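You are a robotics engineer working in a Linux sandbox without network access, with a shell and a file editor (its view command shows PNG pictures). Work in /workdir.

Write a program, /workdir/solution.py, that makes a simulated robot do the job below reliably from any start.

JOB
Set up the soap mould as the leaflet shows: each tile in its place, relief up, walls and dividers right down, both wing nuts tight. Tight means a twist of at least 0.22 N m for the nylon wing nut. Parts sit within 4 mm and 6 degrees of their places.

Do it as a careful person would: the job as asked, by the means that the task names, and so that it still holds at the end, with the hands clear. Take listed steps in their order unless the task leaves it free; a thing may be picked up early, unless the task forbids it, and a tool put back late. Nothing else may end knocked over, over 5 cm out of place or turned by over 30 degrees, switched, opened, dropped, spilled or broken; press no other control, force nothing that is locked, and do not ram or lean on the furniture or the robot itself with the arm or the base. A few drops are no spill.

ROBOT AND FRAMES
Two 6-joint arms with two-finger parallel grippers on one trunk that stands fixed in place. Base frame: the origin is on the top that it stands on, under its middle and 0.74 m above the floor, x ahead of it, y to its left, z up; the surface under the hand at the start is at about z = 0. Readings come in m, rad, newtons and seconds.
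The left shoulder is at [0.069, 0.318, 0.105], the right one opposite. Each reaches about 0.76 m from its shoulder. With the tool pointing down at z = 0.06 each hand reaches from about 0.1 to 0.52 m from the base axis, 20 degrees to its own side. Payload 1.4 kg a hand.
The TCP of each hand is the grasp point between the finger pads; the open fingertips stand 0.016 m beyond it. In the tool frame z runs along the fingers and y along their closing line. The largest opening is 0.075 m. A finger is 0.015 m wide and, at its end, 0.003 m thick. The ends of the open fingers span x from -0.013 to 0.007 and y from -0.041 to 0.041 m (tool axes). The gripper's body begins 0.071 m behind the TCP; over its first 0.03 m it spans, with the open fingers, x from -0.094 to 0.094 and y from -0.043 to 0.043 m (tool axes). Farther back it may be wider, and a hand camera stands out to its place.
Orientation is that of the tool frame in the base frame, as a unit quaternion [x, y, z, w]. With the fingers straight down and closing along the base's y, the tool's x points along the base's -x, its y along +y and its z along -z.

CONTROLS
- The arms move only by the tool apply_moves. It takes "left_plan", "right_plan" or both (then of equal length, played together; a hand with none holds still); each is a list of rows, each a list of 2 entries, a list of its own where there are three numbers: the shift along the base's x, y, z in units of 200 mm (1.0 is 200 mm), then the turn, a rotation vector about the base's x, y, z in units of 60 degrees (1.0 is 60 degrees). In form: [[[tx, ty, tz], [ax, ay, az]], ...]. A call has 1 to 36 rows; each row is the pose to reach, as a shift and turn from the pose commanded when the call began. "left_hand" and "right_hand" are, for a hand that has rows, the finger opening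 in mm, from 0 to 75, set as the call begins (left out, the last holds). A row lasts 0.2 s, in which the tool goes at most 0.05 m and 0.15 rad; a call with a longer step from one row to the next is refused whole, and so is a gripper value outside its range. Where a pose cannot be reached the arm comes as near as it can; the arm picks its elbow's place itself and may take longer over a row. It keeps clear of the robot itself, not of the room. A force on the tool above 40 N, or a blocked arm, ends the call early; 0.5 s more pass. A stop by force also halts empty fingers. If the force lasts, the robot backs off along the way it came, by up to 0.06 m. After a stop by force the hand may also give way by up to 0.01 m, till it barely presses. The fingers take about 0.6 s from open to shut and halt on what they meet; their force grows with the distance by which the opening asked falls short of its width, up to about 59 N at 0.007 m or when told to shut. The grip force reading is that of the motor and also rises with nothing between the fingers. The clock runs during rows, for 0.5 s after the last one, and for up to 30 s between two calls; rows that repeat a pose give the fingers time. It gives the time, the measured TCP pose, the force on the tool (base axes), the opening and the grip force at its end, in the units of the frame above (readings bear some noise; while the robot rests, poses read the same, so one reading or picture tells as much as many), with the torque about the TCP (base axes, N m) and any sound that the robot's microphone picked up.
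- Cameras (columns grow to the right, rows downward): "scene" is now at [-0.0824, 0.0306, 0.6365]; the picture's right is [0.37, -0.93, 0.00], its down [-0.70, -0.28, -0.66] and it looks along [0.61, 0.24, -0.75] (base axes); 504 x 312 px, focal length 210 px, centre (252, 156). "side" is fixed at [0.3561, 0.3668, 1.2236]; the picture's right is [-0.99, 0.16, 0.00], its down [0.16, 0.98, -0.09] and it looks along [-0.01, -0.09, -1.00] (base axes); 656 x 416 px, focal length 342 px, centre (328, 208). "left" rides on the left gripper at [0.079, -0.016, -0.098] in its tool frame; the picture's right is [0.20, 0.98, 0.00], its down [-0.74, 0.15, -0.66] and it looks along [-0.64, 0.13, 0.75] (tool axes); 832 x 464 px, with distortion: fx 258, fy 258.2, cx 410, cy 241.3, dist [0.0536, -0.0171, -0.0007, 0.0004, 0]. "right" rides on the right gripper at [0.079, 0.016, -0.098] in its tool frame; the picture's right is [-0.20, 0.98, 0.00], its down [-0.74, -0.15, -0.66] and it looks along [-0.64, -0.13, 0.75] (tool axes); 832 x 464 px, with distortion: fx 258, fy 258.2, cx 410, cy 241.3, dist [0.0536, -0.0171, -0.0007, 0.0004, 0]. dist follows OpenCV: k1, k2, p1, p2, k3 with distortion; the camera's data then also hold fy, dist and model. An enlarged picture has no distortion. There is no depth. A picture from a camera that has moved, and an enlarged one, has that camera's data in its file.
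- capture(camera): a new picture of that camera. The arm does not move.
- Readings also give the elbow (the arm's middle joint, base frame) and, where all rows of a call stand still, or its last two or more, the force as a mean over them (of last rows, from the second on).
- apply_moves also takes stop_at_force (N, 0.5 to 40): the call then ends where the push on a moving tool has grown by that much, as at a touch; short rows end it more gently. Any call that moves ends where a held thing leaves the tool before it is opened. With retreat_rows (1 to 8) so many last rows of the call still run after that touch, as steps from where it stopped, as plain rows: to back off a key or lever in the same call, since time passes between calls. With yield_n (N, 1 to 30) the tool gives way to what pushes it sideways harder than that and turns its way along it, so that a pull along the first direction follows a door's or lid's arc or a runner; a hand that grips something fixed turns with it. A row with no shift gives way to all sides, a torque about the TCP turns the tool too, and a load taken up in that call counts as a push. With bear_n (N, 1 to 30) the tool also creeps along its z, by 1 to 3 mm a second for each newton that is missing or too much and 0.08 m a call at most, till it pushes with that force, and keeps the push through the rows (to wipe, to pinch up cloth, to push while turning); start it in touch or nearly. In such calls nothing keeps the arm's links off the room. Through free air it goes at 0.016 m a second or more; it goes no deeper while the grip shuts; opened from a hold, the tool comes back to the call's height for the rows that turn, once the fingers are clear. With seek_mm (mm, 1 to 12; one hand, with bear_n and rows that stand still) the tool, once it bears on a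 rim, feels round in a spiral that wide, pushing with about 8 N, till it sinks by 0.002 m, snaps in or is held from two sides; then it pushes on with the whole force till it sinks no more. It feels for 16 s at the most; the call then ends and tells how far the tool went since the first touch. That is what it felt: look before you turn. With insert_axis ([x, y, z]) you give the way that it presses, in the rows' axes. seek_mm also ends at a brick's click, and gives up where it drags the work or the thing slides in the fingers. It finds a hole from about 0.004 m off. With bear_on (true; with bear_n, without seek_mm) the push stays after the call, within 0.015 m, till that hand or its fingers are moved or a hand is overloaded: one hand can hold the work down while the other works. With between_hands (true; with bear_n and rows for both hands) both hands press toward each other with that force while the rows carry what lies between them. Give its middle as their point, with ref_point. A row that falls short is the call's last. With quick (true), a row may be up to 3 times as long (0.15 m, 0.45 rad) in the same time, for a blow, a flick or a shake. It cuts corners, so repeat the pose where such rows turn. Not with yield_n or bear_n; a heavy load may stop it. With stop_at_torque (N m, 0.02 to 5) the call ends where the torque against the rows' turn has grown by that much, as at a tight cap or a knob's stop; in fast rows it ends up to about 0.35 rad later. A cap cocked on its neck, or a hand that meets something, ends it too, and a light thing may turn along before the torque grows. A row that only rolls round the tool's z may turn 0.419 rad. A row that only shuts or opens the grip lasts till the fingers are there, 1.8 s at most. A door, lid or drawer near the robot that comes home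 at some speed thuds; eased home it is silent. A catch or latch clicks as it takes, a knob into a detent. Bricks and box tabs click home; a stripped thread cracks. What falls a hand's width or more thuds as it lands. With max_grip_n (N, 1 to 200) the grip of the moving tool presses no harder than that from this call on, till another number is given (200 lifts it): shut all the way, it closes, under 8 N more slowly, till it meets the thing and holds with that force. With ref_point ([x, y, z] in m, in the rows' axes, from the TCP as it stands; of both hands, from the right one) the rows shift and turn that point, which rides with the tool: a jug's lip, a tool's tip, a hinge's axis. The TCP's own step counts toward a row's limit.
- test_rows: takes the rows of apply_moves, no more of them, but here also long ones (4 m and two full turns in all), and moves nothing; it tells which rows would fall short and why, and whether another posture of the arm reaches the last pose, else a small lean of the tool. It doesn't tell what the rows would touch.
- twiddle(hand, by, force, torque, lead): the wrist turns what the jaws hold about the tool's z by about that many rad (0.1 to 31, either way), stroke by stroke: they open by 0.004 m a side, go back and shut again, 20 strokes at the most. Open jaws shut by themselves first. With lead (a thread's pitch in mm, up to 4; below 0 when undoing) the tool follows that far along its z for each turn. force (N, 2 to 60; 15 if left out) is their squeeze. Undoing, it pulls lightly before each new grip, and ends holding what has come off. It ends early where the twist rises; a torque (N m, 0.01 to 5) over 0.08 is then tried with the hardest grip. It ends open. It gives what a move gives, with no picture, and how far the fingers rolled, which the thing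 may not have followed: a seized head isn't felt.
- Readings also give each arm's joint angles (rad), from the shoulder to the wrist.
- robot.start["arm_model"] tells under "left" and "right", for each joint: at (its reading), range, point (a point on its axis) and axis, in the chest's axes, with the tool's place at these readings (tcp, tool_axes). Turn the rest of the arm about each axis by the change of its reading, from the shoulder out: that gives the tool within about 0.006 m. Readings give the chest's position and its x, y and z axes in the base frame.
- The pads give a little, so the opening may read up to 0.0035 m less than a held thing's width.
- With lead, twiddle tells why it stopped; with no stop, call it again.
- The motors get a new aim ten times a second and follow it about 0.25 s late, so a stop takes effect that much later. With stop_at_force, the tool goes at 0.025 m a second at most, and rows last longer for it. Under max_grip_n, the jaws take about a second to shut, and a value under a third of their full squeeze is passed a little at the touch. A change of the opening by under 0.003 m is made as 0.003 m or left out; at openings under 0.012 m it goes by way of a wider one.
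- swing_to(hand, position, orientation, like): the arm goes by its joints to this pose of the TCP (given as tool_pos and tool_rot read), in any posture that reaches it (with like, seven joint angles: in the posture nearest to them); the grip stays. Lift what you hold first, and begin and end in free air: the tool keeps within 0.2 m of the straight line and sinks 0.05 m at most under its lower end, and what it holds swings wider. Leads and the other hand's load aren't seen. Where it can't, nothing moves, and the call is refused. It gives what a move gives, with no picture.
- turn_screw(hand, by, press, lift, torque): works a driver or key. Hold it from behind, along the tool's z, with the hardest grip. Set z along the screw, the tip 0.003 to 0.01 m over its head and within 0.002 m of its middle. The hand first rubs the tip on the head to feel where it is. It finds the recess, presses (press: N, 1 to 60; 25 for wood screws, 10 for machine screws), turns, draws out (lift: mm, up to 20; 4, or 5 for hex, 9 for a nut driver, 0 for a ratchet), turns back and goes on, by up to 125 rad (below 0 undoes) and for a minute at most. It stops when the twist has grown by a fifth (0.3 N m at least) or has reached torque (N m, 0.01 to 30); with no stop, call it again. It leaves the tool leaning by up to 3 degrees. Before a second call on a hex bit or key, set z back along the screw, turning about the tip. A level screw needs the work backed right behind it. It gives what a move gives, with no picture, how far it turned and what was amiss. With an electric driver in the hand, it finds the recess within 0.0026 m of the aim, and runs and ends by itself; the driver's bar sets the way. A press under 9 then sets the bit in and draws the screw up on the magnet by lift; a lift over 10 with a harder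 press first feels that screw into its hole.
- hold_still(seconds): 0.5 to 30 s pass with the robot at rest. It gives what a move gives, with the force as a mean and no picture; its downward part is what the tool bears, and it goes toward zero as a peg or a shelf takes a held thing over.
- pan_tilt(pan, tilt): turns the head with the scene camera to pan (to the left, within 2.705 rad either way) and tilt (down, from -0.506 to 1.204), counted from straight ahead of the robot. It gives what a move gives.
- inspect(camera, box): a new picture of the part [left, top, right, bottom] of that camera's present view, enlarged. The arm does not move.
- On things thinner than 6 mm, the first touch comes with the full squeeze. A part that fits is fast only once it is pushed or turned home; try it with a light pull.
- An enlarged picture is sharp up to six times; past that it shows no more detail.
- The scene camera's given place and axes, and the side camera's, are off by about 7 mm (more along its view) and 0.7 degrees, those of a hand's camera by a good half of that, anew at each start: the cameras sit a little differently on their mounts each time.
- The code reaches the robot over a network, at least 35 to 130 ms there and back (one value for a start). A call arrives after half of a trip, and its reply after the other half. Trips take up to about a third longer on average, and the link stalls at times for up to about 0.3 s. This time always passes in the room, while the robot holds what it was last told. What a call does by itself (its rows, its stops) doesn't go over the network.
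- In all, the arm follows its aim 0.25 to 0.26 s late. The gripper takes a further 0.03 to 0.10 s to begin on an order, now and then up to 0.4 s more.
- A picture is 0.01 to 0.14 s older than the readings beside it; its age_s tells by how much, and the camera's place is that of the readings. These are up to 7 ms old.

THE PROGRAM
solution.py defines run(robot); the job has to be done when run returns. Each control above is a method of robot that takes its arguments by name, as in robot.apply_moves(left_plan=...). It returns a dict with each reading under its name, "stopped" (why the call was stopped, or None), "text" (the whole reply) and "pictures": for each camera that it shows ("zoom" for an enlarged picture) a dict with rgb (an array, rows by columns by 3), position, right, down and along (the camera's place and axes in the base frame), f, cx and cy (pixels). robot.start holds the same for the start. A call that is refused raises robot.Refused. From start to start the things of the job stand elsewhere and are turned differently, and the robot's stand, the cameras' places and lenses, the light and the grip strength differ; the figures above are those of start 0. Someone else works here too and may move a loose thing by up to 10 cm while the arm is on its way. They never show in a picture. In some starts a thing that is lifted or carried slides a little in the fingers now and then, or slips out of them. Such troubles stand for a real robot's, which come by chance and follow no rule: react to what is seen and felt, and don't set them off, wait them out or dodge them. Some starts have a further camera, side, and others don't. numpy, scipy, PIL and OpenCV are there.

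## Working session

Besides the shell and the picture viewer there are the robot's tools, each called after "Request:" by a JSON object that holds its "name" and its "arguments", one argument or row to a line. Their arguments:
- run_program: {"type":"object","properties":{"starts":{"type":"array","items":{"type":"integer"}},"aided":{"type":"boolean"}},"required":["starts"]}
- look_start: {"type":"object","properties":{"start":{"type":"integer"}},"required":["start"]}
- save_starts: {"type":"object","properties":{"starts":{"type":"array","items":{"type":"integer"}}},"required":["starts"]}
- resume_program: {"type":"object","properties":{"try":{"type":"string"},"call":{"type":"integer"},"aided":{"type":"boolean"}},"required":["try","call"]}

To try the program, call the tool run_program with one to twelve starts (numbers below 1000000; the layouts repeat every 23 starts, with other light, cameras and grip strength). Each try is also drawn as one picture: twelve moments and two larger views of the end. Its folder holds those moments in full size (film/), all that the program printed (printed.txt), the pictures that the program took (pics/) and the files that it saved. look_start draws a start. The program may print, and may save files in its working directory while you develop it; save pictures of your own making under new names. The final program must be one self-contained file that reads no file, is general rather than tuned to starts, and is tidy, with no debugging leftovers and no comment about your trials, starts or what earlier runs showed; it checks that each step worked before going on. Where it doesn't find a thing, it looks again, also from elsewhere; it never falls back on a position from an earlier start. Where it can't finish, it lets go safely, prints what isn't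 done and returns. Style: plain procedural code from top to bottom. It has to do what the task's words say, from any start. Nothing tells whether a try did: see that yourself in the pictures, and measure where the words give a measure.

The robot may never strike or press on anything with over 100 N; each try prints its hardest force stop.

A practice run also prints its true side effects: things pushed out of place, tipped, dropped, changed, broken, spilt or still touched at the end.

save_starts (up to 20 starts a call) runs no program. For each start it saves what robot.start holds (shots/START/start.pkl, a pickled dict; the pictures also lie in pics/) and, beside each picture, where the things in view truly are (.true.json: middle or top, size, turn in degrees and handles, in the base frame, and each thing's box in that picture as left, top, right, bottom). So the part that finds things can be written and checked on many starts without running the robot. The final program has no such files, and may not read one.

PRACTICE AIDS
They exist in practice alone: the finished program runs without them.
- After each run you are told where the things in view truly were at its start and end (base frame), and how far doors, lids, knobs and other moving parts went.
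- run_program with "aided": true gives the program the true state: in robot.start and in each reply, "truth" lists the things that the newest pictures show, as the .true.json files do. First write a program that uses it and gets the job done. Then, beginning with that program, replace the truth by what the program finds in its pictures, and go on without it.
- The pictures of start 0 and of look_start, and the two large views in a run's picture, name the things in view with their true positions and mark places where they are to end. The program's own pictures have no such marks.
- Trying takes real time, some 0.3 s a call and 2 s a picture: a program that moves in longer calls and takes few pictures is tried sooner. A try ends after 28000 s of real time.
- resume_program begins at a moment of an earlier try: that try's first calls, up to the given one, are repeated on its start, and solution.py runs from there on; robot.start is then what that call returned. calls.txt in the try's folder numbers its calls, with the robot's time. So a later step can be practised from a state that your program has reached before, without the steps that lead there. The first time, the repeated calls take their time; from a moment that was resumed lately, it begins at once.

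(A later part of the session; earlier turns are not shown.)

```bash
cd /workdir; cat src/8_handling*
```

```text
# ---------------------------------------------------------------- taking and placing

def yaw_spread(kind, mm):
    return np.degrees(mm / 1000 / norm(SHAPES[kind]["box"][1, :2]))


def sight(job, arm, name):
    """Fits a part that is about to be taken, and where the hand truly is, to a picture from that hand."""
    kind = job["kind"][name]
    view = look(job, arm, outline(job, name, margin=0.012))
    scene, before = scene_now(job)
    frame, roll = pose(rz(heading(before[name])), before[name][:3, 3]), 12 if lies_flat(kind, before[name]) else 0.3
    for mm in (3, 1.5, 8):
        if job["held"]:
            poses = search([view], scene, before, [name], {name}, mm, 0.7 * mm)
            lying = prior(name, None, poses[name], 4, 3)
        else:
            poses = search([view], scene, before, [name], {name}, (mm, mm, 1), (0.3, roll, yaw_spread(kind, mm * 0.7)), frame)
            poses[name] = right_way_round([view], scene, poses, name, kind)
            rise = apply(before[name], middle(kind))[2] - apply(poses[name], middle(kind))[2]
            lying = belief(job, name, dict(poses, **{name: shift(0, 0, rise) @ poses[name]}))
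        result = fit([view], scene, poses, [belief(job, arm, poses), lying], {name})
        if shows(job, result, name) > (0.45 if kind in job["failed"] else 0.6):
            return adopt(job, result, [name], arm)
    if not job["held"]:
        job["doubted"].add(name)
    raise Setback(f"the {kind} is not where it was seen")


def grip(job, name, grasp):
    """Brings the open fingers around a part that has just been sighted, and shuts them on it."""
    kind, arm, T = job["kind"][name], grasp["arm"], job["poses"][name]
    target = as_gripped(kind, T) @ grasp["tool"]
    if lies_flat(kind, T) or outline(job, name)[:, 2].max() < 0.008:
        line_up(job, arm, shift(0, 0, 0.008) @ target, target[None, :3, 3], 0.001)
        lower(job, arm, shift(0, 0, -0.004) @ target)
    else:
        near = target @ shift(0, 0, -0.02)
        line_up(job, arm, near, near[None, :3, 3], 0.0012, target[:3, 2])
        reach(job, arm, target, step=0.006, stop_at_force=18)
        for _ in range(2):
            error = offset(target, tool(job, arm))[:3]
            if max(abs(error[2]), abs(error @ target[:3, 2])) > 0.0015:
                reach(job, arm, target, step=0.006, stop_at_force=18)
    if norm(offset(target, tool(job, arm))[:3]) > 0.005:
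        raise Setback(f"the fingers do not get around the {kind}")
    set_jaws(job, arm, 0)
    width, rough = opening(job, arm), grasp["index"] is None
    if width < 0.001 or not (rough or -0.005 < width - grasp["width"] < 0.002):
        raise Setback(f"the fingers shut to {width * 1000:.1f} mm on the {kind}")
    slip = offset(inv(tool(job, arm)) @ target, np.eye(4)) * [1, 0, 1, 0, 1, 0]
    in_hand = inv(tool(job, arm)) @ T if rough else nudged(np.eye(4), slip) @ inv(grasp["tool"])
    job["held"] = dict(grasp, name=name, in_hand=in_hand, checked=False, setbacks=0, **{"least opening": max(width - 0.008, width / 3) * (0.15 if rough else 1)})


def pick(job, plan):
    """Takes the part and lifts it. Gives False if it lies so differently that a new plan is needed."""
    name, grasp = plan["name"], plan["grasp"]
    kind, arm, planned = job["kind"][name], grasp["arm"], job["poses"][name]
    target = as_gripped(kind, planned) @ grasp["tool"]
    travel_to(job, arm, target @ BACK_OFF, jaws_for(arm, target, grasp["width"], obstacles(job, [name])))
    sight(job, arm, name)
    if apart(kind, planned, job["poses"][name]) > 0.008:
        return False
    job["doubted"].add(name)
    grip(job, name, grasp)
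    job["doubted"].remove(name)
    lift = 0.03
    if on_mould(job, name):
        lift = np.clip(STUD_TOP / 1000 - outline(job, name)[:, 2].min(), lift, ENTRY[kind] + 0.01 + lift * (kind in TILES + ("nut",)))
    stopped = glide(job, arm, [shift(0, 0, lift) @ tool(job, arm)], step=0.01)
    if stopped:
        raise Setback(f"lifting the {kind} was stopped: {stopped}")
    return True


def on_mould(job, name):
    """Whether some of a part lies over the mould's base."""
    points = apply(inv(job["poses"]["base"]) @ job["poses"][name], SHAPES[job["kind"][name]]["points"])
    return (np.abs(points[:, :2]) < SHAPES["base"]["box"][1, :2] - 0.003).all(1).any()


def hand_over(job, plan):
    """Holds the part out, has the other hand take it, and lets go."""
    name, given, grasp = plan["name"], job["held"], plan["next grasp"]
    giver, taker, back = given["arm"], grasp["arm"], shift(0, 0, -HAND_OVER_BACK)
    travel_to(job, giver, plan["goal"] @ inv(given["in_hand"]))
    travel_to(job, taker, job["poses"][name] @ grasp["tool"] @ back, grasp["width"] + HAND_OVER_GAP)
    sight(job, taker, name)
    grip(job, name, grasp)
    set_jaws(job, giver, given["width"] + HAND_OVER_GAP)
    glide(job, giver, [aim(job, giver) @ back], step=0.008)
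    rest(job, giver)


def locate(job, arm, name, goal):
    """Fits the hand, the mould and a part that is held or has just been put down to pictures from the hand and the head."""
    held = job["held"] is not None
    scene, before = scene_now(job)
    points = np.vstack([outline(job, name, goal, 0.012), outline(job, name, before[name])])
    face(job, np.vstack([outline(job, "base"), points]))
    along = (points - goal[:3, 3]) @ goal[:3, 0]
    groups = [points[along < 0], points[along > 0]] if np.ptp(along) > 0.2 else [points]
    views = [look(job, arm, points)] + [look(job, "head", group) for group in groups]
    if job["kind"][name] == "nut":
        views.append(look(job, arm, outline(job, "base")))
    scene, before = scene_now(job)
    bodies = [other for other in mould(job) if other != name] + [name]
    priors = [belief(job, body, before) for body in [arm, "head"] + bodies]
    for n, spread in enumerate((0, 1, 3, 6, 0)):
        poses = before
        if spread:
            poses = search(views[:1], scene, poses, [arm] + [name] * held, set(bodies[:-1]), 1.5 * spread, 0.2 * spread, frame=goal)
            poses = search(views, scene, poses, [name], {name}, np.multiply(spread, (2, 0.3, 2) if held else 1.5),
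                           np.multiply(spread, (0.5, 2.5, 0.5) if held else 1.5), frame=poses[arm] if held else None)
        result = fit(views, scene, poses, priors, set(bodies))
        if min(shows(job, result, name), total_share(result, bodies[:-1])) > (0.7, 0.6, 0.55, 0.55, 0.48)[n]:
            adopt(job, result, bodies, arm)
            return
    raise Setback(f"the {job['kind'][name]} or the mould is not where it should be")


def placed_of(job, kind):
    return [job["poses"][name] for name in job["placed"] if job["kind"][name] == kind]


def aimed(job, goal, kind):
    """The pose on the base for a part that goes to goal, allowing for how the grooves and slots that take it truly stand."""
    if kind not in DIVIDERS:
        return goal
    to_goal = inv(goal)
    if kind == "long divider":
        ends = np.array([apply(to_goal @ T, (-0.0125, 0, 0.04)) for T in placed_of(job, "block")])
        along = np.clip(np.mean([(to_goal @ T)[0, 3] for T in placed_of(job, "wall")]) - ends[:, 0].mean(), -0.0005, 0.0005) + ends[:, 0].mean()
    else:
        def nearest(T, y):
            return min(apply(to_goal @ T, [(k * GROOVE_X / 1000, y, 0.04) for k in (-1, 1)]), key=lambda p: abs(p[1]))
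        slot = nearest(placed_of(job, "long divider")[0], 0)
        ends, along = np.array([nearest(T, -0.0045) for T in placed_of(job, "wall")] + [slot]), slot[0]
    slope, across = np.polyfit(ends[:, 0], ends[:, 1], 1)
    return goal @ pose(rz(slope), (along, across, 0))


def scrub(job, arm, kind, size):
    """Rubs the held part to and fro, along and across itself, while it bears lightly on what it has caught on."""
    centre, t = aim(job, arm), np.arange(1, 37) / 36
    axes, half = (centre @ job["held"]["in_hand"])[:3, :3], SHAPES[kind]["box"][1, :2]
    long, short = axes[:, half.argmax()], axes[:, half.argmin()]
    waves = size * np.minimum(4 * np.minimum(t, 1 - t), 1)[:, None] * np.sin(2 * np.pi * np.outer(t, (3, 4, 2.5)))
    rows = [nudged(centre, np.r_[a * long + b * short, 0, 0, 0.5 * c / max(half.max(), 0.08)]) for a, b, c in waves]
    play(job, arm, joints_for(job, arm, np.array(rows))[0])


def let_go(job):
    """Opens the fingers and draws them back along their length."""
    held = job["held"]
    name, arm = held["name"], held["arm"]
    T = tool(job, arm)
    job["poses"][name], job["held"] = T @ held["in_hand"], None
    job["doubted"].add(name)
    set_jaws(job, arm, jaws_for(arm, T, held["width"], obstacles(job, [name])))
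    glide(job, arm, [aim(job, arm) @ BACK_OFF], step=0.008)


def misfit(kind, T, goal):
    """How far a part's corners lie beside, and above, where they would be at the goal."""
    corners = corners_of(SHAPES[kind]["box"])
    gap = apply(T, corners) - apply(nearest_alike(kind, goal, T), corners)
    return norm(gap[:, :2]).max(), gap[:, 2].max()


def next_stop(kind, top):
    """The height at which to look whether the part has got past the next edge."""
    ahead = [height for height in CATCHES[kind] if top > height - 0.0045]
    return max(min(ahead[0], top) - 0.006, 0) if ahead and kind != "wall" else 0


def work_in(job, arm, name, on_base):
    """Brings the held part from over its seat right down into it, edge by edge, and tries again where it catches."""
    kind, rng = job["kind"][name], np.random.default_rng(job["setbacks"])
    stop, trim, misses, unsure = None, None, 0, True
    while misses < 10:
        if unsure:
            locate(job, arm, name, job["poses"]["base"] @ on_base)
            job["held"]["checked"] = True
        goal = aimed(job, job["poses"]["base"] @ on_base, kind)
        target, T = goal @ inv(job["held"]["in_hand"]), tool(job, arm) @ job["held"]["in_hand"]
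        top = misfit(kind, T, goal)[1]
        beside = stop is not None and norm(offset(T, goal)[:2]) > (0.003 if kind == "nut" else 0.006)
        caught = beside or (stop is not None and top > stop + 0.004)
        if stop == 0 and not caught:
            return
        misses += caught
        if caught and misses % 2 and not beside:
            scrub(job, arm, kind, 0.003 if kind == "nut" else 0.006)
        else:
            if caught or stop is None:
                lift = 0.008 + beside * max(ENTRY[kind] - top, 0)
                top = ENTRY[kind] + 0.004 if beside else top
                over = shift(0, 0, min(top + 0.002, ENTRY[kind]) + 0.004)
                target = pose(p=np.r_[rng.normal(size=2) * 0.0006 * (misses > 2), 0]) @ target
                if caught:
                    glide(job, arm, [nudged(shift(0, 0, lift) @ tool(job, arm), trim)], step=0.006)
                bore_first = kind in ("block", "cleat", "nut") and top > ENTRY[kind] - 0.004
                feet = apply(over @ goal, corners_of(SHAPES[kind]["box"] * [1, 1, 0]) * (not bore_first))
                line_up(job, arm, over @ target, feet, 0.0005 if kind in DIVIDERS + ("nut",) else 0.0008, trim=trim)
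                trim = lag(job, arm)
            stop = next_stop(kind, top)
        above = lower(job, arm, shift(0, 0, stop - 0.002 * (stop == 0)) @ target, press=2.5 if kind == "nut" else 4)
        unsure = above > 0.003 + 0.002 * (stop == 0) or kind in DIVIDERS + ("wall", "nut")
    raise Setback(f"the {kind} does not go in")


def push_outward(job, arm, name, seat):
    """Sets a wall that is down right against the base's rim, to leave room for the end blocks."""
    for push in (0.007, 0.01, 0.013):
        goal, T = job["poses"]["base"] @ seat, tool(job, arm)
        wall = nearest_alike("wall", T @ job["held"]["in_hand"], goal)
        if apply(inv(goal) @ wall, [(-0.13, 0, 0), (0.13, 0, 0)])[:, 1].min() > -0.0004:
            return
        square = turned(T, rz(heading(goal @ inv(wall))), T[:3, 3])
        eased = nudged(shift(0, 0, 0.003) @ square, job["hanging"]["lag"])
        glide(job, arm, [eased, pose(p=push * goal[:3, 1]) @ eased], step=0.003)
        if lower(job, arm, pose(p=0.003 * goal[:3, 1] - [0, 0, 0.001]) @ square) > 0.0035:
            work_in(job, arm, name, inv(job["poses"]["base"]) @ nearest_alike("wall", goal, T @ job["held"]["in_hand"]))
        locate(job, arm, name, goal)


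def put_in(job, plan):
    name, arm, seat = plan["name"], plan["grasp"]["arm"], plan["seat"]
    kind, on_base = job["kind"][name], inv(job["poses"]["base"]) @ plan["goal"]
    travel_to(job, arm, shift(0, 0, ENTRY[kind] + 0.018) @ plan["goal"] @ inv(job["held"]["in_hand"]))
    work_in(job, arm, name, on_base)
    if kind == "wall":
        push_outward(job, arm, name, seat)
    ease_off(job, arm)
    let_go(job)
    job["placed"][name], job["poses"][name] = seat, job["poses"]["base"] @ on_base
    if kind != "nut":
        locate(job, arm, name, job["poses"][name])
        if not sits_in(job, name, seat):
            raise Setback(f"the {kind} is not right down in its place")
    job["doubted"].remove(name)
    job["failed"].pop(kind, None)


def sits_in(job, name, seat, slack=0.0):
    kind, T = job["kind"][name], inv(job["poses"]["base"]) @ job["poses"][name]
    if kind == "nut":
        return norm(offset(T, seat)[:2]) < 0.005 and T[2, 2] > 0.9 and abs(T[2, 3] - seat[2, 3]) < 0.01
    beside, above = misfit(kind, T, seat)
    return beside < 0.0035 + slack and above < 0.0025 + slack


def put_down(job, plan):
    """Stands the held part on the bench, to take it again in another way."""
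    name, arm = plan["name"], plan["grasp"]["arm"]
    target = plan["goal"] @ inv(job["held"]["in_hand"])
    travel_to(job, arm, shift(0, 0, 0.025) @ target)
    line_up(job, arm, shift(0, 0, 0.012) @ target, target[None, :3, 3], 0.002)
    lower(job, arm, shift(0, 0, -0.002) @ target, press=2.5)
    ease_off(job, arm)
    let_go(job)
    job["poses"][name] = levelled(job["kind"][name], job["poses"][name])[0]
    if "rough" not in plan:
        job["doubted"].remove(name)
```

```bash
cd /workdir; cat src/3_vision* src/5_motion*
```

```text
# ---------------------------------------------------------------- fitting shapes to pictures

OPPONENT = np.array([[0.33, 0.33, 0.33], [2.5, -2.5, 0.0], [0.0, 2.0, -2.0]], np.float32)


def opponent(rgb):
    """Brightness, red against green and green against blue, on a log scale."""
    return np.log(rgb + 10).astype(np.float32) @ OPPONENT.T


def camera_pose(picture):
    R = np.array([picture["right"], picture["down"], picture["along"]]).T
    return pose(Rotation.from_matrix(R).as_matrix(), picture["position"])


def make_view(picture, body, mount):
    """A picture whose camera sits at mount on the named body."""
    return {"rgb": cv2.GaussianBlur(picture["rgb"].astype(np.float32), (0, 0), 0.6), "f": picture["f"],
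            "centre": np.array([picture["cx"], picture["cy"]]) - 0.5, "size": np.array(picture["rgb"].shape[1::-1]),
            "body": body, "mount": mount, "reported": camera_pose(picture)}


def project(view, points):
    return view["centre"] + view["f"] * points[..., :2] / np.maximum(points[..., 2:], 1e-3)


def rays_of(view, camera, uv):
    return np.c_[(uv - view["centre"]) / view["f"], np.ones(len(uv))] @ camera[:3, :3].T


def sample(image, uv):
    flat = uv.reshape(-1, 2).astype(np.float32)
    padded = np.vstack([flat, np.zeros((1024 - len(flat) % 1024, 2), np.float32)]).reshape(-1, 1024, 2)
    out = cv2.remap(image, padded, None, cv2.INTER_LINEAR, borderMode=cv2.BORDER_REPLICATE)
    return out.reshape(-1, *image.shape[2:])[:len(flat)].reshape(uv.shape[:-1] + image.shape[2:])


def cast(origin, rays, placed):
    """The first hit of each ray: its depth, material and surface normal. placed holds (name, shape, pose)."""
    depth = np.where(rays[:, 2] < -1e-6, -origin[2] / np.minimum(rays[:, 2], -1e-6), 9.0)
    material = np.where(depth < 2, MATERIALS.index("table"), MATERIALS.index("room"))
    normal = np.tile([0.0, 0.0, 1.0], (len(rays), 1))
    depth = depth * 1.1 + 0.01
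    for _, solid, T in placed:
        o, d = (origin - T[:3, 3]) @ T[:3, :3], rays @ T[:3, :3] + 1e-12
        a, b = (solid["box"][0] - 1e-4 - o) / d, (solid["box"][1] + 1e-4 - o) / d
        near = np.nonzero(np.maximum(np.minimum(a, b).max(1), 0) < np.maximum(a, b).min(1))[0]
        for faces, m in zip(solid["planes"], solid["material"] if len(near) else []):
            slope = faces[:, :3] @ d[near].T + 1e-15
            t = -(faces[:, :3] @ o + faces[:, 3])[:, None] / slope
            t_in = np.where(slope < 0, t, -9)
            enter = t_in.max(0)
            hit = (enter < np.where(slope > 0, t, 9).min(0)) & (enter > 0) & (enter < depth[near])
            k = near[hit]
            depth[k], material[k], normal[k] = enter[hit], m, faces[t_in[:, hit].argmax(0), :3] @ T[:3, :3].T
    return depth, material, normal


def visible_edges(view, scene, poses, wanted, spacing):
    """Edge points of the wanted bodies that show in a view, each with the colour step expected across it.

    scene holds (name of a body, shape, the shape's pose on that body)."""
    camera, scene = poses[view["body"]] @ view["mount"], scene + view.get("only here", [])
    placed = [(name, solid, poses[name] @ local) for name, solid, local in scene]
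    found = [np.zeros((0, 9))]
    for k, (name, solid, T) in enumerate(placed):
        if name in wanted and set(solid["material"]) != {MATERIALS.index("unknown")}:
            M = inv(camera) @ T
            points = apply(M, solid["points"])
            uv = project(view, points)
            step = project(view, points + solid["tangents"] @ M[:3, :3].T) - uv
            length = norm(step) + 1e-9
            keep = np.nonzero((points[:, 2] > 0.02) & (uv > 4).all(1) & (uv < view["size"] - 5).all(1))[0]
            keep = keep[np.diff(np.floor(np.cumsum(length[keep]) / spacing), prepend=0) > 0]
            found.append(np.c_[np.full(len(keep), k), apply(scene[k][2], solid["points"][keep]), uv[keep],
                               step[keep, ::-1] * [1, -1] / length[keep, None], points[keep, 2]])
    found = np.vstack(found)
    found = found[cast(camera[:3, 3], rays_of(view, camera, found[:, 4:6]), placed)[0] > found[:, 8] - 0.0008]
    uv, across, n = found[:, 4:6], found[:, 6:8], len(found)
    depth, material, normal = cast(camera[:3, 3], rays_of(view, camera, np.vstack([uv - across, uv + across])), placed)
    up = normal[:, 2]
    colour = opponent(ALBEDO[material] * (0.52 + 0.48 * up * np.abs(up).clip(0.5) * np.where(up > 0, 1, 0.4))[:, None])
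    change, known = colour[n:] - colour[:n], material != MATERIALS.index("unknown")
    black = material == MATERIALS.index("black")
    keep = (norm(change) > 0.2) & known[:n] & known[n:] & ~(black[:n] & black[n:])
    keep &= np.minimum(depth[:n], depth[n:]) > found[:, 8] - 0.012
    found = found[keep]
    return {"body": np.array([scene[int(k)][0] for k in found[:, 0]], str), "point": found[:, 1:4],
            "uv": found[:, 4:6], "across": found[:, 6:8], "change": change[keep]}


def by_shade_alone(edges):
    """Which edges part two faces of much the same hue, so that it depends on the light how they show."""
    return norm(edges["change"][:, 1:]) < 0.35


def edge_candidates(view, edges, reach):
    """Up to three places along each edge's normal where the picture changes in the expected way, and how well."""
    t = np.arange(-int(reach) - 3, int(reach) + 4)
    across = edges["across"]
    line = edges["uv"][:, None] + t[None, :, None] * across[:, None]
    profile = sum(sample(view["rgb"], line + k * (across[:, None, ::-1] * [1, -1])) for k in (-1.5, 0, 1.5)) / 3
    colour = opponent(profile)
    step = colour[:, 4:] - colour[:, :-4] + colour[:, 3:-1] - colour[:, 1:-3]
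    size = norm(edges["change"])[:, None]
    agree = np.einsum("ntc,nc->nt", step, edges["change"] / size)
    quality = np.clip(agree / 1.8 / np.minimum(size, 0.9), 0, 1) * np.clip(1.5 * agree / (norm(step) + 1e-6), 0, 1)
    quality = np.maximum(quality, by_shade_alone(edges)[:, None] * np.clip(norm(step) - 0.15, 0, 0.25))
    slope = norm(profile[:, 3:-1] - profile[:, 1:-3])
    a, b, c = slope[:, :-2], slope[:, 1:-1], slope[:, 2:]
    quality = np.where((b >= a) & (b > c) & (b > 4) & (quality[:, 1:-1] > 0.12), quality[:, 1:-1], 0)
    at = t[3:-3] + 0.5 * (a - c) / np.minimum(a - 2 * b + c, -1e-6) + (edges["uv"] * across).sum(1, keepdims=True)
    best = np.argsort(-quality, axis=1)[:, :3]
    return np.take_along_axis(at, best, 1), np.take_along_axis(quality, best, 1)


def edge_points(edges, poses):
    world = np.zeros_like(edges["point"])
    for name in set(edges["body"]):
        k = edges["body"] == name
        world[k] = apply(poses[name], edges["point"][k])
    return world


def edge_residuals(view, edges, poses, free, width):
    """Each edge point's gap (pixels) to its best candidate, its weight, and how the free bodies change the gap."""
    camera = poses[view["body"]] @ view["mount"]
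    world, across = edge_points(edges, poses), edges["across"]
    points = apply(inv(camera), world)
    gaps = (project(view, points) * across).sum(1, keepdims=True) - edges["at"]
    merit = edges["quality"] * np.clip(1 - (gaps / width) ** 2, 0, 1) ** 2
    best = merit.argmax(1)[:, None]
    push = view["f"] / points[:, 2:] * np.c_[across, -(across * points[:, :2]).sum(1) / points[:, 2]] @ camera[:3, :3].T
    J = np.zeros((len(gaps), 6 * len(free)))
    for i, name in enumerate(free):
        sign = (edges["body"] == name) - float(view["body"] == name)
        k = np.nonzero(sign)[0]
        J[k, 6 * i:6 * i + 6] = sign[k, None] * np.c_[push[k], np.cross(world[k] - poses[name][:3, 3], push[k])]
    return np.take_along_axis(gaps, best, 1)[:, 0], np.take_along_axis(merit, best, 1)[:, 0], J


def prior(body, parent, nominal, mm, degrees, frame=None):
    """Says that a body lies at nominal on its parent, give or take a shift and a turn in a frame on that parent."""
    sigma = np.r_[np.broadcast_to(mm, 3) / 1000, np.radians(np.broadcast_to(degrees, 3))]
    return {"body": body, "parent": parent, "nominal": nominal, "sigma": sigma, "frame": pose(p=nominal[:3, 3]) if frame is None else frame}


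def lever(arm_of_lever):
    """Takes a shift and turn to the shift and turn of a point that lies so far off."""
    L = np.eye(6)
    L[:3, 3:] = np.cross(arm_of_lever, np.eye(3))
    return L


def prior_terms(priors, poses, free):
    H, g = 1e-6 * np.eye(6 * len(free)), np.zeros(6 * len(free))
    for p in priors:
        T, P = poses[p["body"]], poses[p["parent"]] if p["parent"] else np.eye(4)
        frame = P @ p["frame"]
        A = np.kron(np.eye(2), frame[:3, :3].T) / p["sigma"][:, None] @ lever(frame[:3, 3] - (P @ p["nominal"])[:3, 3])
        J = np.zeros((6, 6 * len(free)))
        J[:, 6 * free.index(p["body"]):][:, :6] = A
        if p["parent"] in free:
            J[:, 6 * free.index(p["parent"]):][:, :6] = -A @ lever(T[:3, 3] - P[:3, 3])
        H += J.T @ J
        g += J.T @ A @ offset(T, P @ p["nominal"])
    return H, g


def fit(views, scene, poses, priors, wanted, reaches=(8, 4, 3), spacing=5.0):
    """Moves the bodies that have a prior till the wanted edges meet the pictures' edges.

    Gives the poses, each wanted body's share of edge points found and their number, and each moved body's covariance."""
    poses, free = dict(poses), [p["body"] for p in priors]
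    for reach in reaches:
        seen = [(view, visible_edges(view, scene, poses, wanted, spacing)) for view in views]
        seen = [(view, edges) for view, edges in seen if len(edges["uv"])]
        for view, edges in seen:
            edges["at"], edges["quality"] = edge_candidates(view, edges, reach)
        for width in np.linspace(1.6, 0.6, 4) * reach:
            H, g = prior_terms(priors, poses, free)
            for view, edges in seen:
                gap, weight, J = edge_residuals(view, edges, poses, free, width)
                weight = weight / max(width / 2.5, 1) ** 2
                H += J.T @ (J * weight[:, None])
                g += J.T @ (gap * weight)
            for name, d in zip(free, -np.linalg.solve(H, g).reshape(-1, 6)):
                poses[name] = nudged(poses[name], d)
    tally = {name: np.zeros(3) for name in wanted}
    for view, edges in seen:
        gap, weight, _ = edge_residuals(view, edges, poses, [], 2.5)
        worth = np.where(by_shade_alone(edges), 1, 2.5)
        for name, good, value in zip(edges["body"], (weight > 0.1) & (np.abs(gap) < 1.3), worth):
            tally[name] += good * value, value, 1
    covariance = np.linalg.inv(H)
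    return {"poses": poses, "share": {name: found / (expected + 4) for name, (found, expected, _) in tally.items()},
            "count": {name: int(count) for name, (_, _, count) in tally.items()},
            "covariance": {name: covariance[6 * i:6 * i + 6, 6 * i:6 * i + 6] for i, name in enumerate(free)}}


def gradient_maps(view, blur):
    if blur not in view.setdefault("maps", {}):
        scale = max(blur / 1.5, 1)
        colour = opponent(cv2.resize(view["rgb"], None, fx=1 / scale, fy=1 / scale, interpolation=cv2.INTER_AREA))
        g = np.stack([cv2.Sobel(colour, cv2.CV_32F, 1, 0), cv2.Sobel(colour, cv2.CV_32F, 0, 1)]) / 4
        g /= np.sqrt((g ** 2).sum((0, 3), keepdims=True) + 0.25 ** 2)
        view["maps"][blur] = [cv2.GaussianBlur(half, (0, 0), min(blur / scale, 1.2)) for half in g], scale
    return view["maps"][blur]


def search(views, scene, poses, moved, wanted, mm, degrees, frame=None):
    """A coarse search: moves some bodies together, by about so much in the given frame, to where the edges fit best."""
    rng = np.random.default_rng(0)
    frame = pose(p=poses[moved[0]][:3, 3]) if frame is None else frame
    axes, centre = frame[:3, :3], frame[:3, 3]
    spread = np.r_[np.broadcast_to(mm, 3) / 1000, np.radians(np.broadcast_to(degrees, 3))]
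    seen = []
    for view in views:
        edges = visible_edges(view, scene, poses, wanted, 6.0)
        k = np.nonzero(np.isin(edges["body"], moved) != (view["body"] in moved))[0]
        k = rng.permutation(k)[:260 // len(views)]
        if len(k):
            way = edges["change"][k] / norm(edges["change"][k])[:, None]
            seen.append((view, edge_points(edges, poses)[k] - centre, edges["across"][k], way))
    if not seen:
        return dict(poses)

    def places(d, view, points):
        R, moves = rot(d[:, 3:] @ axes.T), d[:, None, :3] @ axes.T
        camera = poses[view["body"]] @ view["mount"]
        points = (points - moves) @ R if view["body"] in moved else points @ R.transpose(0, 2, 1) + moves
        return project(view, (points + centre - camera[:3, 3]) @ camera[:3, :3])

    d = np.vstack([np.zeros(6), rng.normal(size=(1200, 6)) * spread])
    stray = max(np.median(norm(places(d[:50], view, points) - places(d[:1], view, points))) for view, points, _, _ in seen)
    for blur in [b for b in (12, 8, 5, 3) if b < stray / 2.2] + [2, 1.5]:
        score = -0.004 * ((d / (spread + 1e-9)) ** 2).sum(1) * sum(len(points) for _, points, _, _ in seen)
        for view, points, across, way in seen:
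            (gx, gy), scale = gradient_maps(view, blur)
            uv = places(d, view, points)
            at = (uv + 0.5) / scale - 0.5
            answer = ((sample(gx, at) * across[:, :1] + sample(gy, at) * across[:, 1:]) * way).sum(2)
            score += (np.maximum(answer, -0.05) * ((uv > 0) & (uv < view["size"])).all(2)).sum(1)
        best = d[np.argsort(-score)[:20]]
        step = spread * min(0.45, blur / stray) * rng.uniform(0.3, 1.3, (600, 1))
        d = np.vstack([best, np.repeat(best, 30, 0) + rng.normal(size=(600, 6)) * step])
    M = pose(p=axes @ best[0, :3]) @ turned(np.eye(4), rot(axes @ best[0, 3:]), centre)
    return {name: M @ T if name in moved else T for name, T in poses.items()}


# ---------------------------------------------------------------- moving

class Setback(Exception):
    """A step did not work; the message says what was seen or felt."""


def note(job, reply):
    job["now"].update(reply)
    return reply


def read_pose(job, arm):
    return pose(Rotation.from_quat(job["now"][arm + "_tool_rot"]).as_matrix(), job["now"][arm + "_tool_pos"])


def joints(job, arm):
    return inverse(arm, read_pose(job, arm))[0]


def tool(job, arm):
    return tool_for(job, arm, joints(job, arm))


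def opening(job, arm):
    return job["now"][arm + "_opening"]


def aim(job, arm):
    """Where the tool was last told to go."""
    return tool_for(job, arm, job["command"][arm])


def play(job, arm, path, jaws=None, **options):
    """Sends the arm through a list of joint angles, a row each. Gives the reason if it was stopped."""
    path = [job["command"][arm]] + [np.clip(q, Q_LOW + 0.005, Q_HIGH - 0.005) for q in path]
    rows = [path[0]]
    for a, b in zip(path, path[1:]):
        d = offset(forward(arm, b), forward(arm, a))
        rows += list(np.linspace(a, b, int(max(norm(d[:3]) / 0.044, norm(d[3:]) / 0.135)) + 2)[1:])
    if jaws is not None:
        options[arm + "_hand"] = float(np.clip(jaws * 1000, 0, 75))
    for first in range(0, len(rows) - 1, 36):
        poses = forward(arm, rows[first:first + 37])
        plan = [(offset(T, poses[0]) / np.repeat([0.2, np.pi / 3], 3)).reshape(2, 3).tolist() for T in poses[1:]]
        stopped = note(job, job["robot"].apply_moves(**{arm + "_plan": plan}, **options))["stopped"]
        job["command"][arm] = joints(job, arm) if stopped else rows[first + len(plan)]
        if stopped or "bear_n" in options:
            job["adrift"].add(arm)
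        held = job["held"]
        if held and held["arm"] == arm:
            job["poses"][held["name"]] = tool(job, arm) @ held["in_hand"]
            if opening(job, arm) < held["least opening"]:
                job["held"] = None
                job["doubted"].add(held["name"])
                raise Setback(f"the {job['kind'][held['name']]} slipped out of the fingers")
        if stopped:
            return stopped
    return None


def line(start, end, step):
    d = offset(end, start)
    n = int(max(norm(d[:3]), 0.2 * norm(d[3:])) / step - 1e-6) + 1
    return [nudged(start, d * k / n) for k in range(1, n + 1)]


def glide(job, arm, targets, step=0.015, **options):
    """Moves the tool along straight lines through the targets."""
    corners = [aim(job, arm)] + list(targets)
    poses = [T for a, b in zip(corners, corners[1:]) for T in line(a, b, step)]
    return play(job, arm, joints_for(job, arm, np.array(poses))[0], **options)


def set_jaws(job, arm, width, force=200):
    play(job, arm, [job["command"][arm]], jaws=width, max_grip_n=force)


def lag(job, arm):
    """How far the aim lies beyond the tool, which weight and friction hold back."""
    limit = np.repeat([0.016, 0.08], 3)
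    return np.clip(offset(aim(job, arm), tool(job, arm)), -limit, limit)


def reach(job, arm, target, **options):
    return glide(job, arm, [nudged(target, lag(job, arm))], **options)


def move_by(job, arm, x=0.0, y=0.0, z=0.0, **options):
    return glide(job, arm, [shift(x, y, z) @ aim(job, arm)], **options)


def line_up(job, arm, target, points, within, way=(0, 0, -1), trim=None):
    """Comes at the target along way, again and again, till the points that ride with the tool land within so much."""
    trim, way = lag(job, arm) if trim is None else trim, np.array(way, float)
    for n in range(9):
        near = nudged(target, trim)
        stopped = glide(job, arm, [pose(p=-0.009 * way) @ near, near], step=0.006)
        if stopped:
            raise Setback(f"the {arm} hand was stopped while lining up: {stopped}")
        error = offset(target, tool(job, arm))
        misses = error[:3] + np.cross(error[3:], points - target[:3, 3])
        if norm(np.cross(misses, way)).max() < within * (1 + 0.12 * n) and abs(error[:3] @ way) < 0.003:
            break
        trim = trim + error * (0.8 if n < 2 else 0.5)
    job["hanging"] = {"force": job["now"][arm + "_force"][2], "lag": lag(job, arm)}


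def bearing_force(job, arm):
    """How much harder the tool is pushed up than when it last hung free."""
    return job["now"][arm + "_force"][2] - job["hanging"]["force"]


def lower(job, arm, target, press=4.0):
    """Lowers the tool to the target, pressing lightly where it hangs back. Gives how far above it ends."""
    for n in range(6):
        error = offset(target, tool(job, arm))
        if n and (error[2] > -0.001 or bearing_force(job, arm) > press or lag(job, arm)[2] < -0.0155):
            break
        down = max(error[2] - 0.0005, -0.004) if n else error[2]
        if glide(job, arm, [nudged(aim(job, arm), np.r_[error[:2] / 2, down, error[3:] / 2])], step=0.005, stop_at_force=20):
            break
    return tool(job, arm)[2, 3] - target[2, 3]


def ease_off(job, arm):
    glide(job, arm, [shift(0, 0, 0.001) @ tool(job, arm)])


def holds(job, arm):
    return job["held"] is not None and job["held"]["arm"] == arm


def travel(job, arm, q, jaws=None):
    """Takes the arm to the joint angles q, over and around what is on the bench. An idle other arm is put to rest first."""
    other, held = other_arm(arm), job["held"]
    if not holds(job, other) and np.abs(q - Q_REST).max() > 0.01:
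        rest(job, other)
    job["out"].add(arm)
    job["joint_error"][arm] = job["calibration"][arm]
    balls, around = hand_balls(arm, opening(job, arm)), obstacles(job, [held["name"]] if holds(job, arm) else [])
    if holds(job, arm):
        balls = np.vstack([balls, part_balls(job["kind"][held["name"]], held["in_hand"])])
    if other in job["out"]:
        around["blocks"] = around["blocks"] + hand_blocks(tool(job, other), opening(job, other)) + link_blocks(job, other, joints(job, other))
    path, room, lack = route(job, arm, job["command"][arm], q, balls, around)
    tools = tool_for(job, arm, path)
    turn = np.abs(np.diff(path, axis=0)).max(1)
    gone = np.maximum(norm(np.diff(tools[:, :3, 3], axis=0)), 0.3 * turn) / np.clip(room[1:], 0.012, 0.036)
    time = np.r_[0, np.cumsum(gone + 1e-6)]
    rows = np.array([np.interp(np.linspace(0, time[-1], int(time[-1]) + 2)[1:], time, angles) for angles in path.T]).T
    stopped = play(job, arm, list(rows) + [q], jaws=jaws)
    if stopped:
        raise Setback(f"the {arm} arm was stopped on its way: {stopped}")
    if arm in job["adrift"] and room[-1] > 0.008:
        T = forward(arm, q)
        try:
            note(job, job["robot"].swing_to(hand=arm, position=T[:3, 3].tolist(), orientation=Rotation.from_matrix(T[:3, :3]).as_quat().tolist(),
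                                            like=np.insert(q, 2, 0).tolist()))
            job["adrift"].discard(arm)
        except job["robot"].Refused:
            pass


def travel_to(job, arm, T, jaws=None):
    job["joint_error"][arm] = job["calibration"][arm]
    travel(job, arm, np.clip(joints_for(job, arm, T)[0], Q_LOW + 0.01, Q_HIGH - 0.01), jaws)


def rest(job, arm):
    if arm in job["out"]:
        travel(job, arm, Q_REST)
        job["out"].discard(arm)
```

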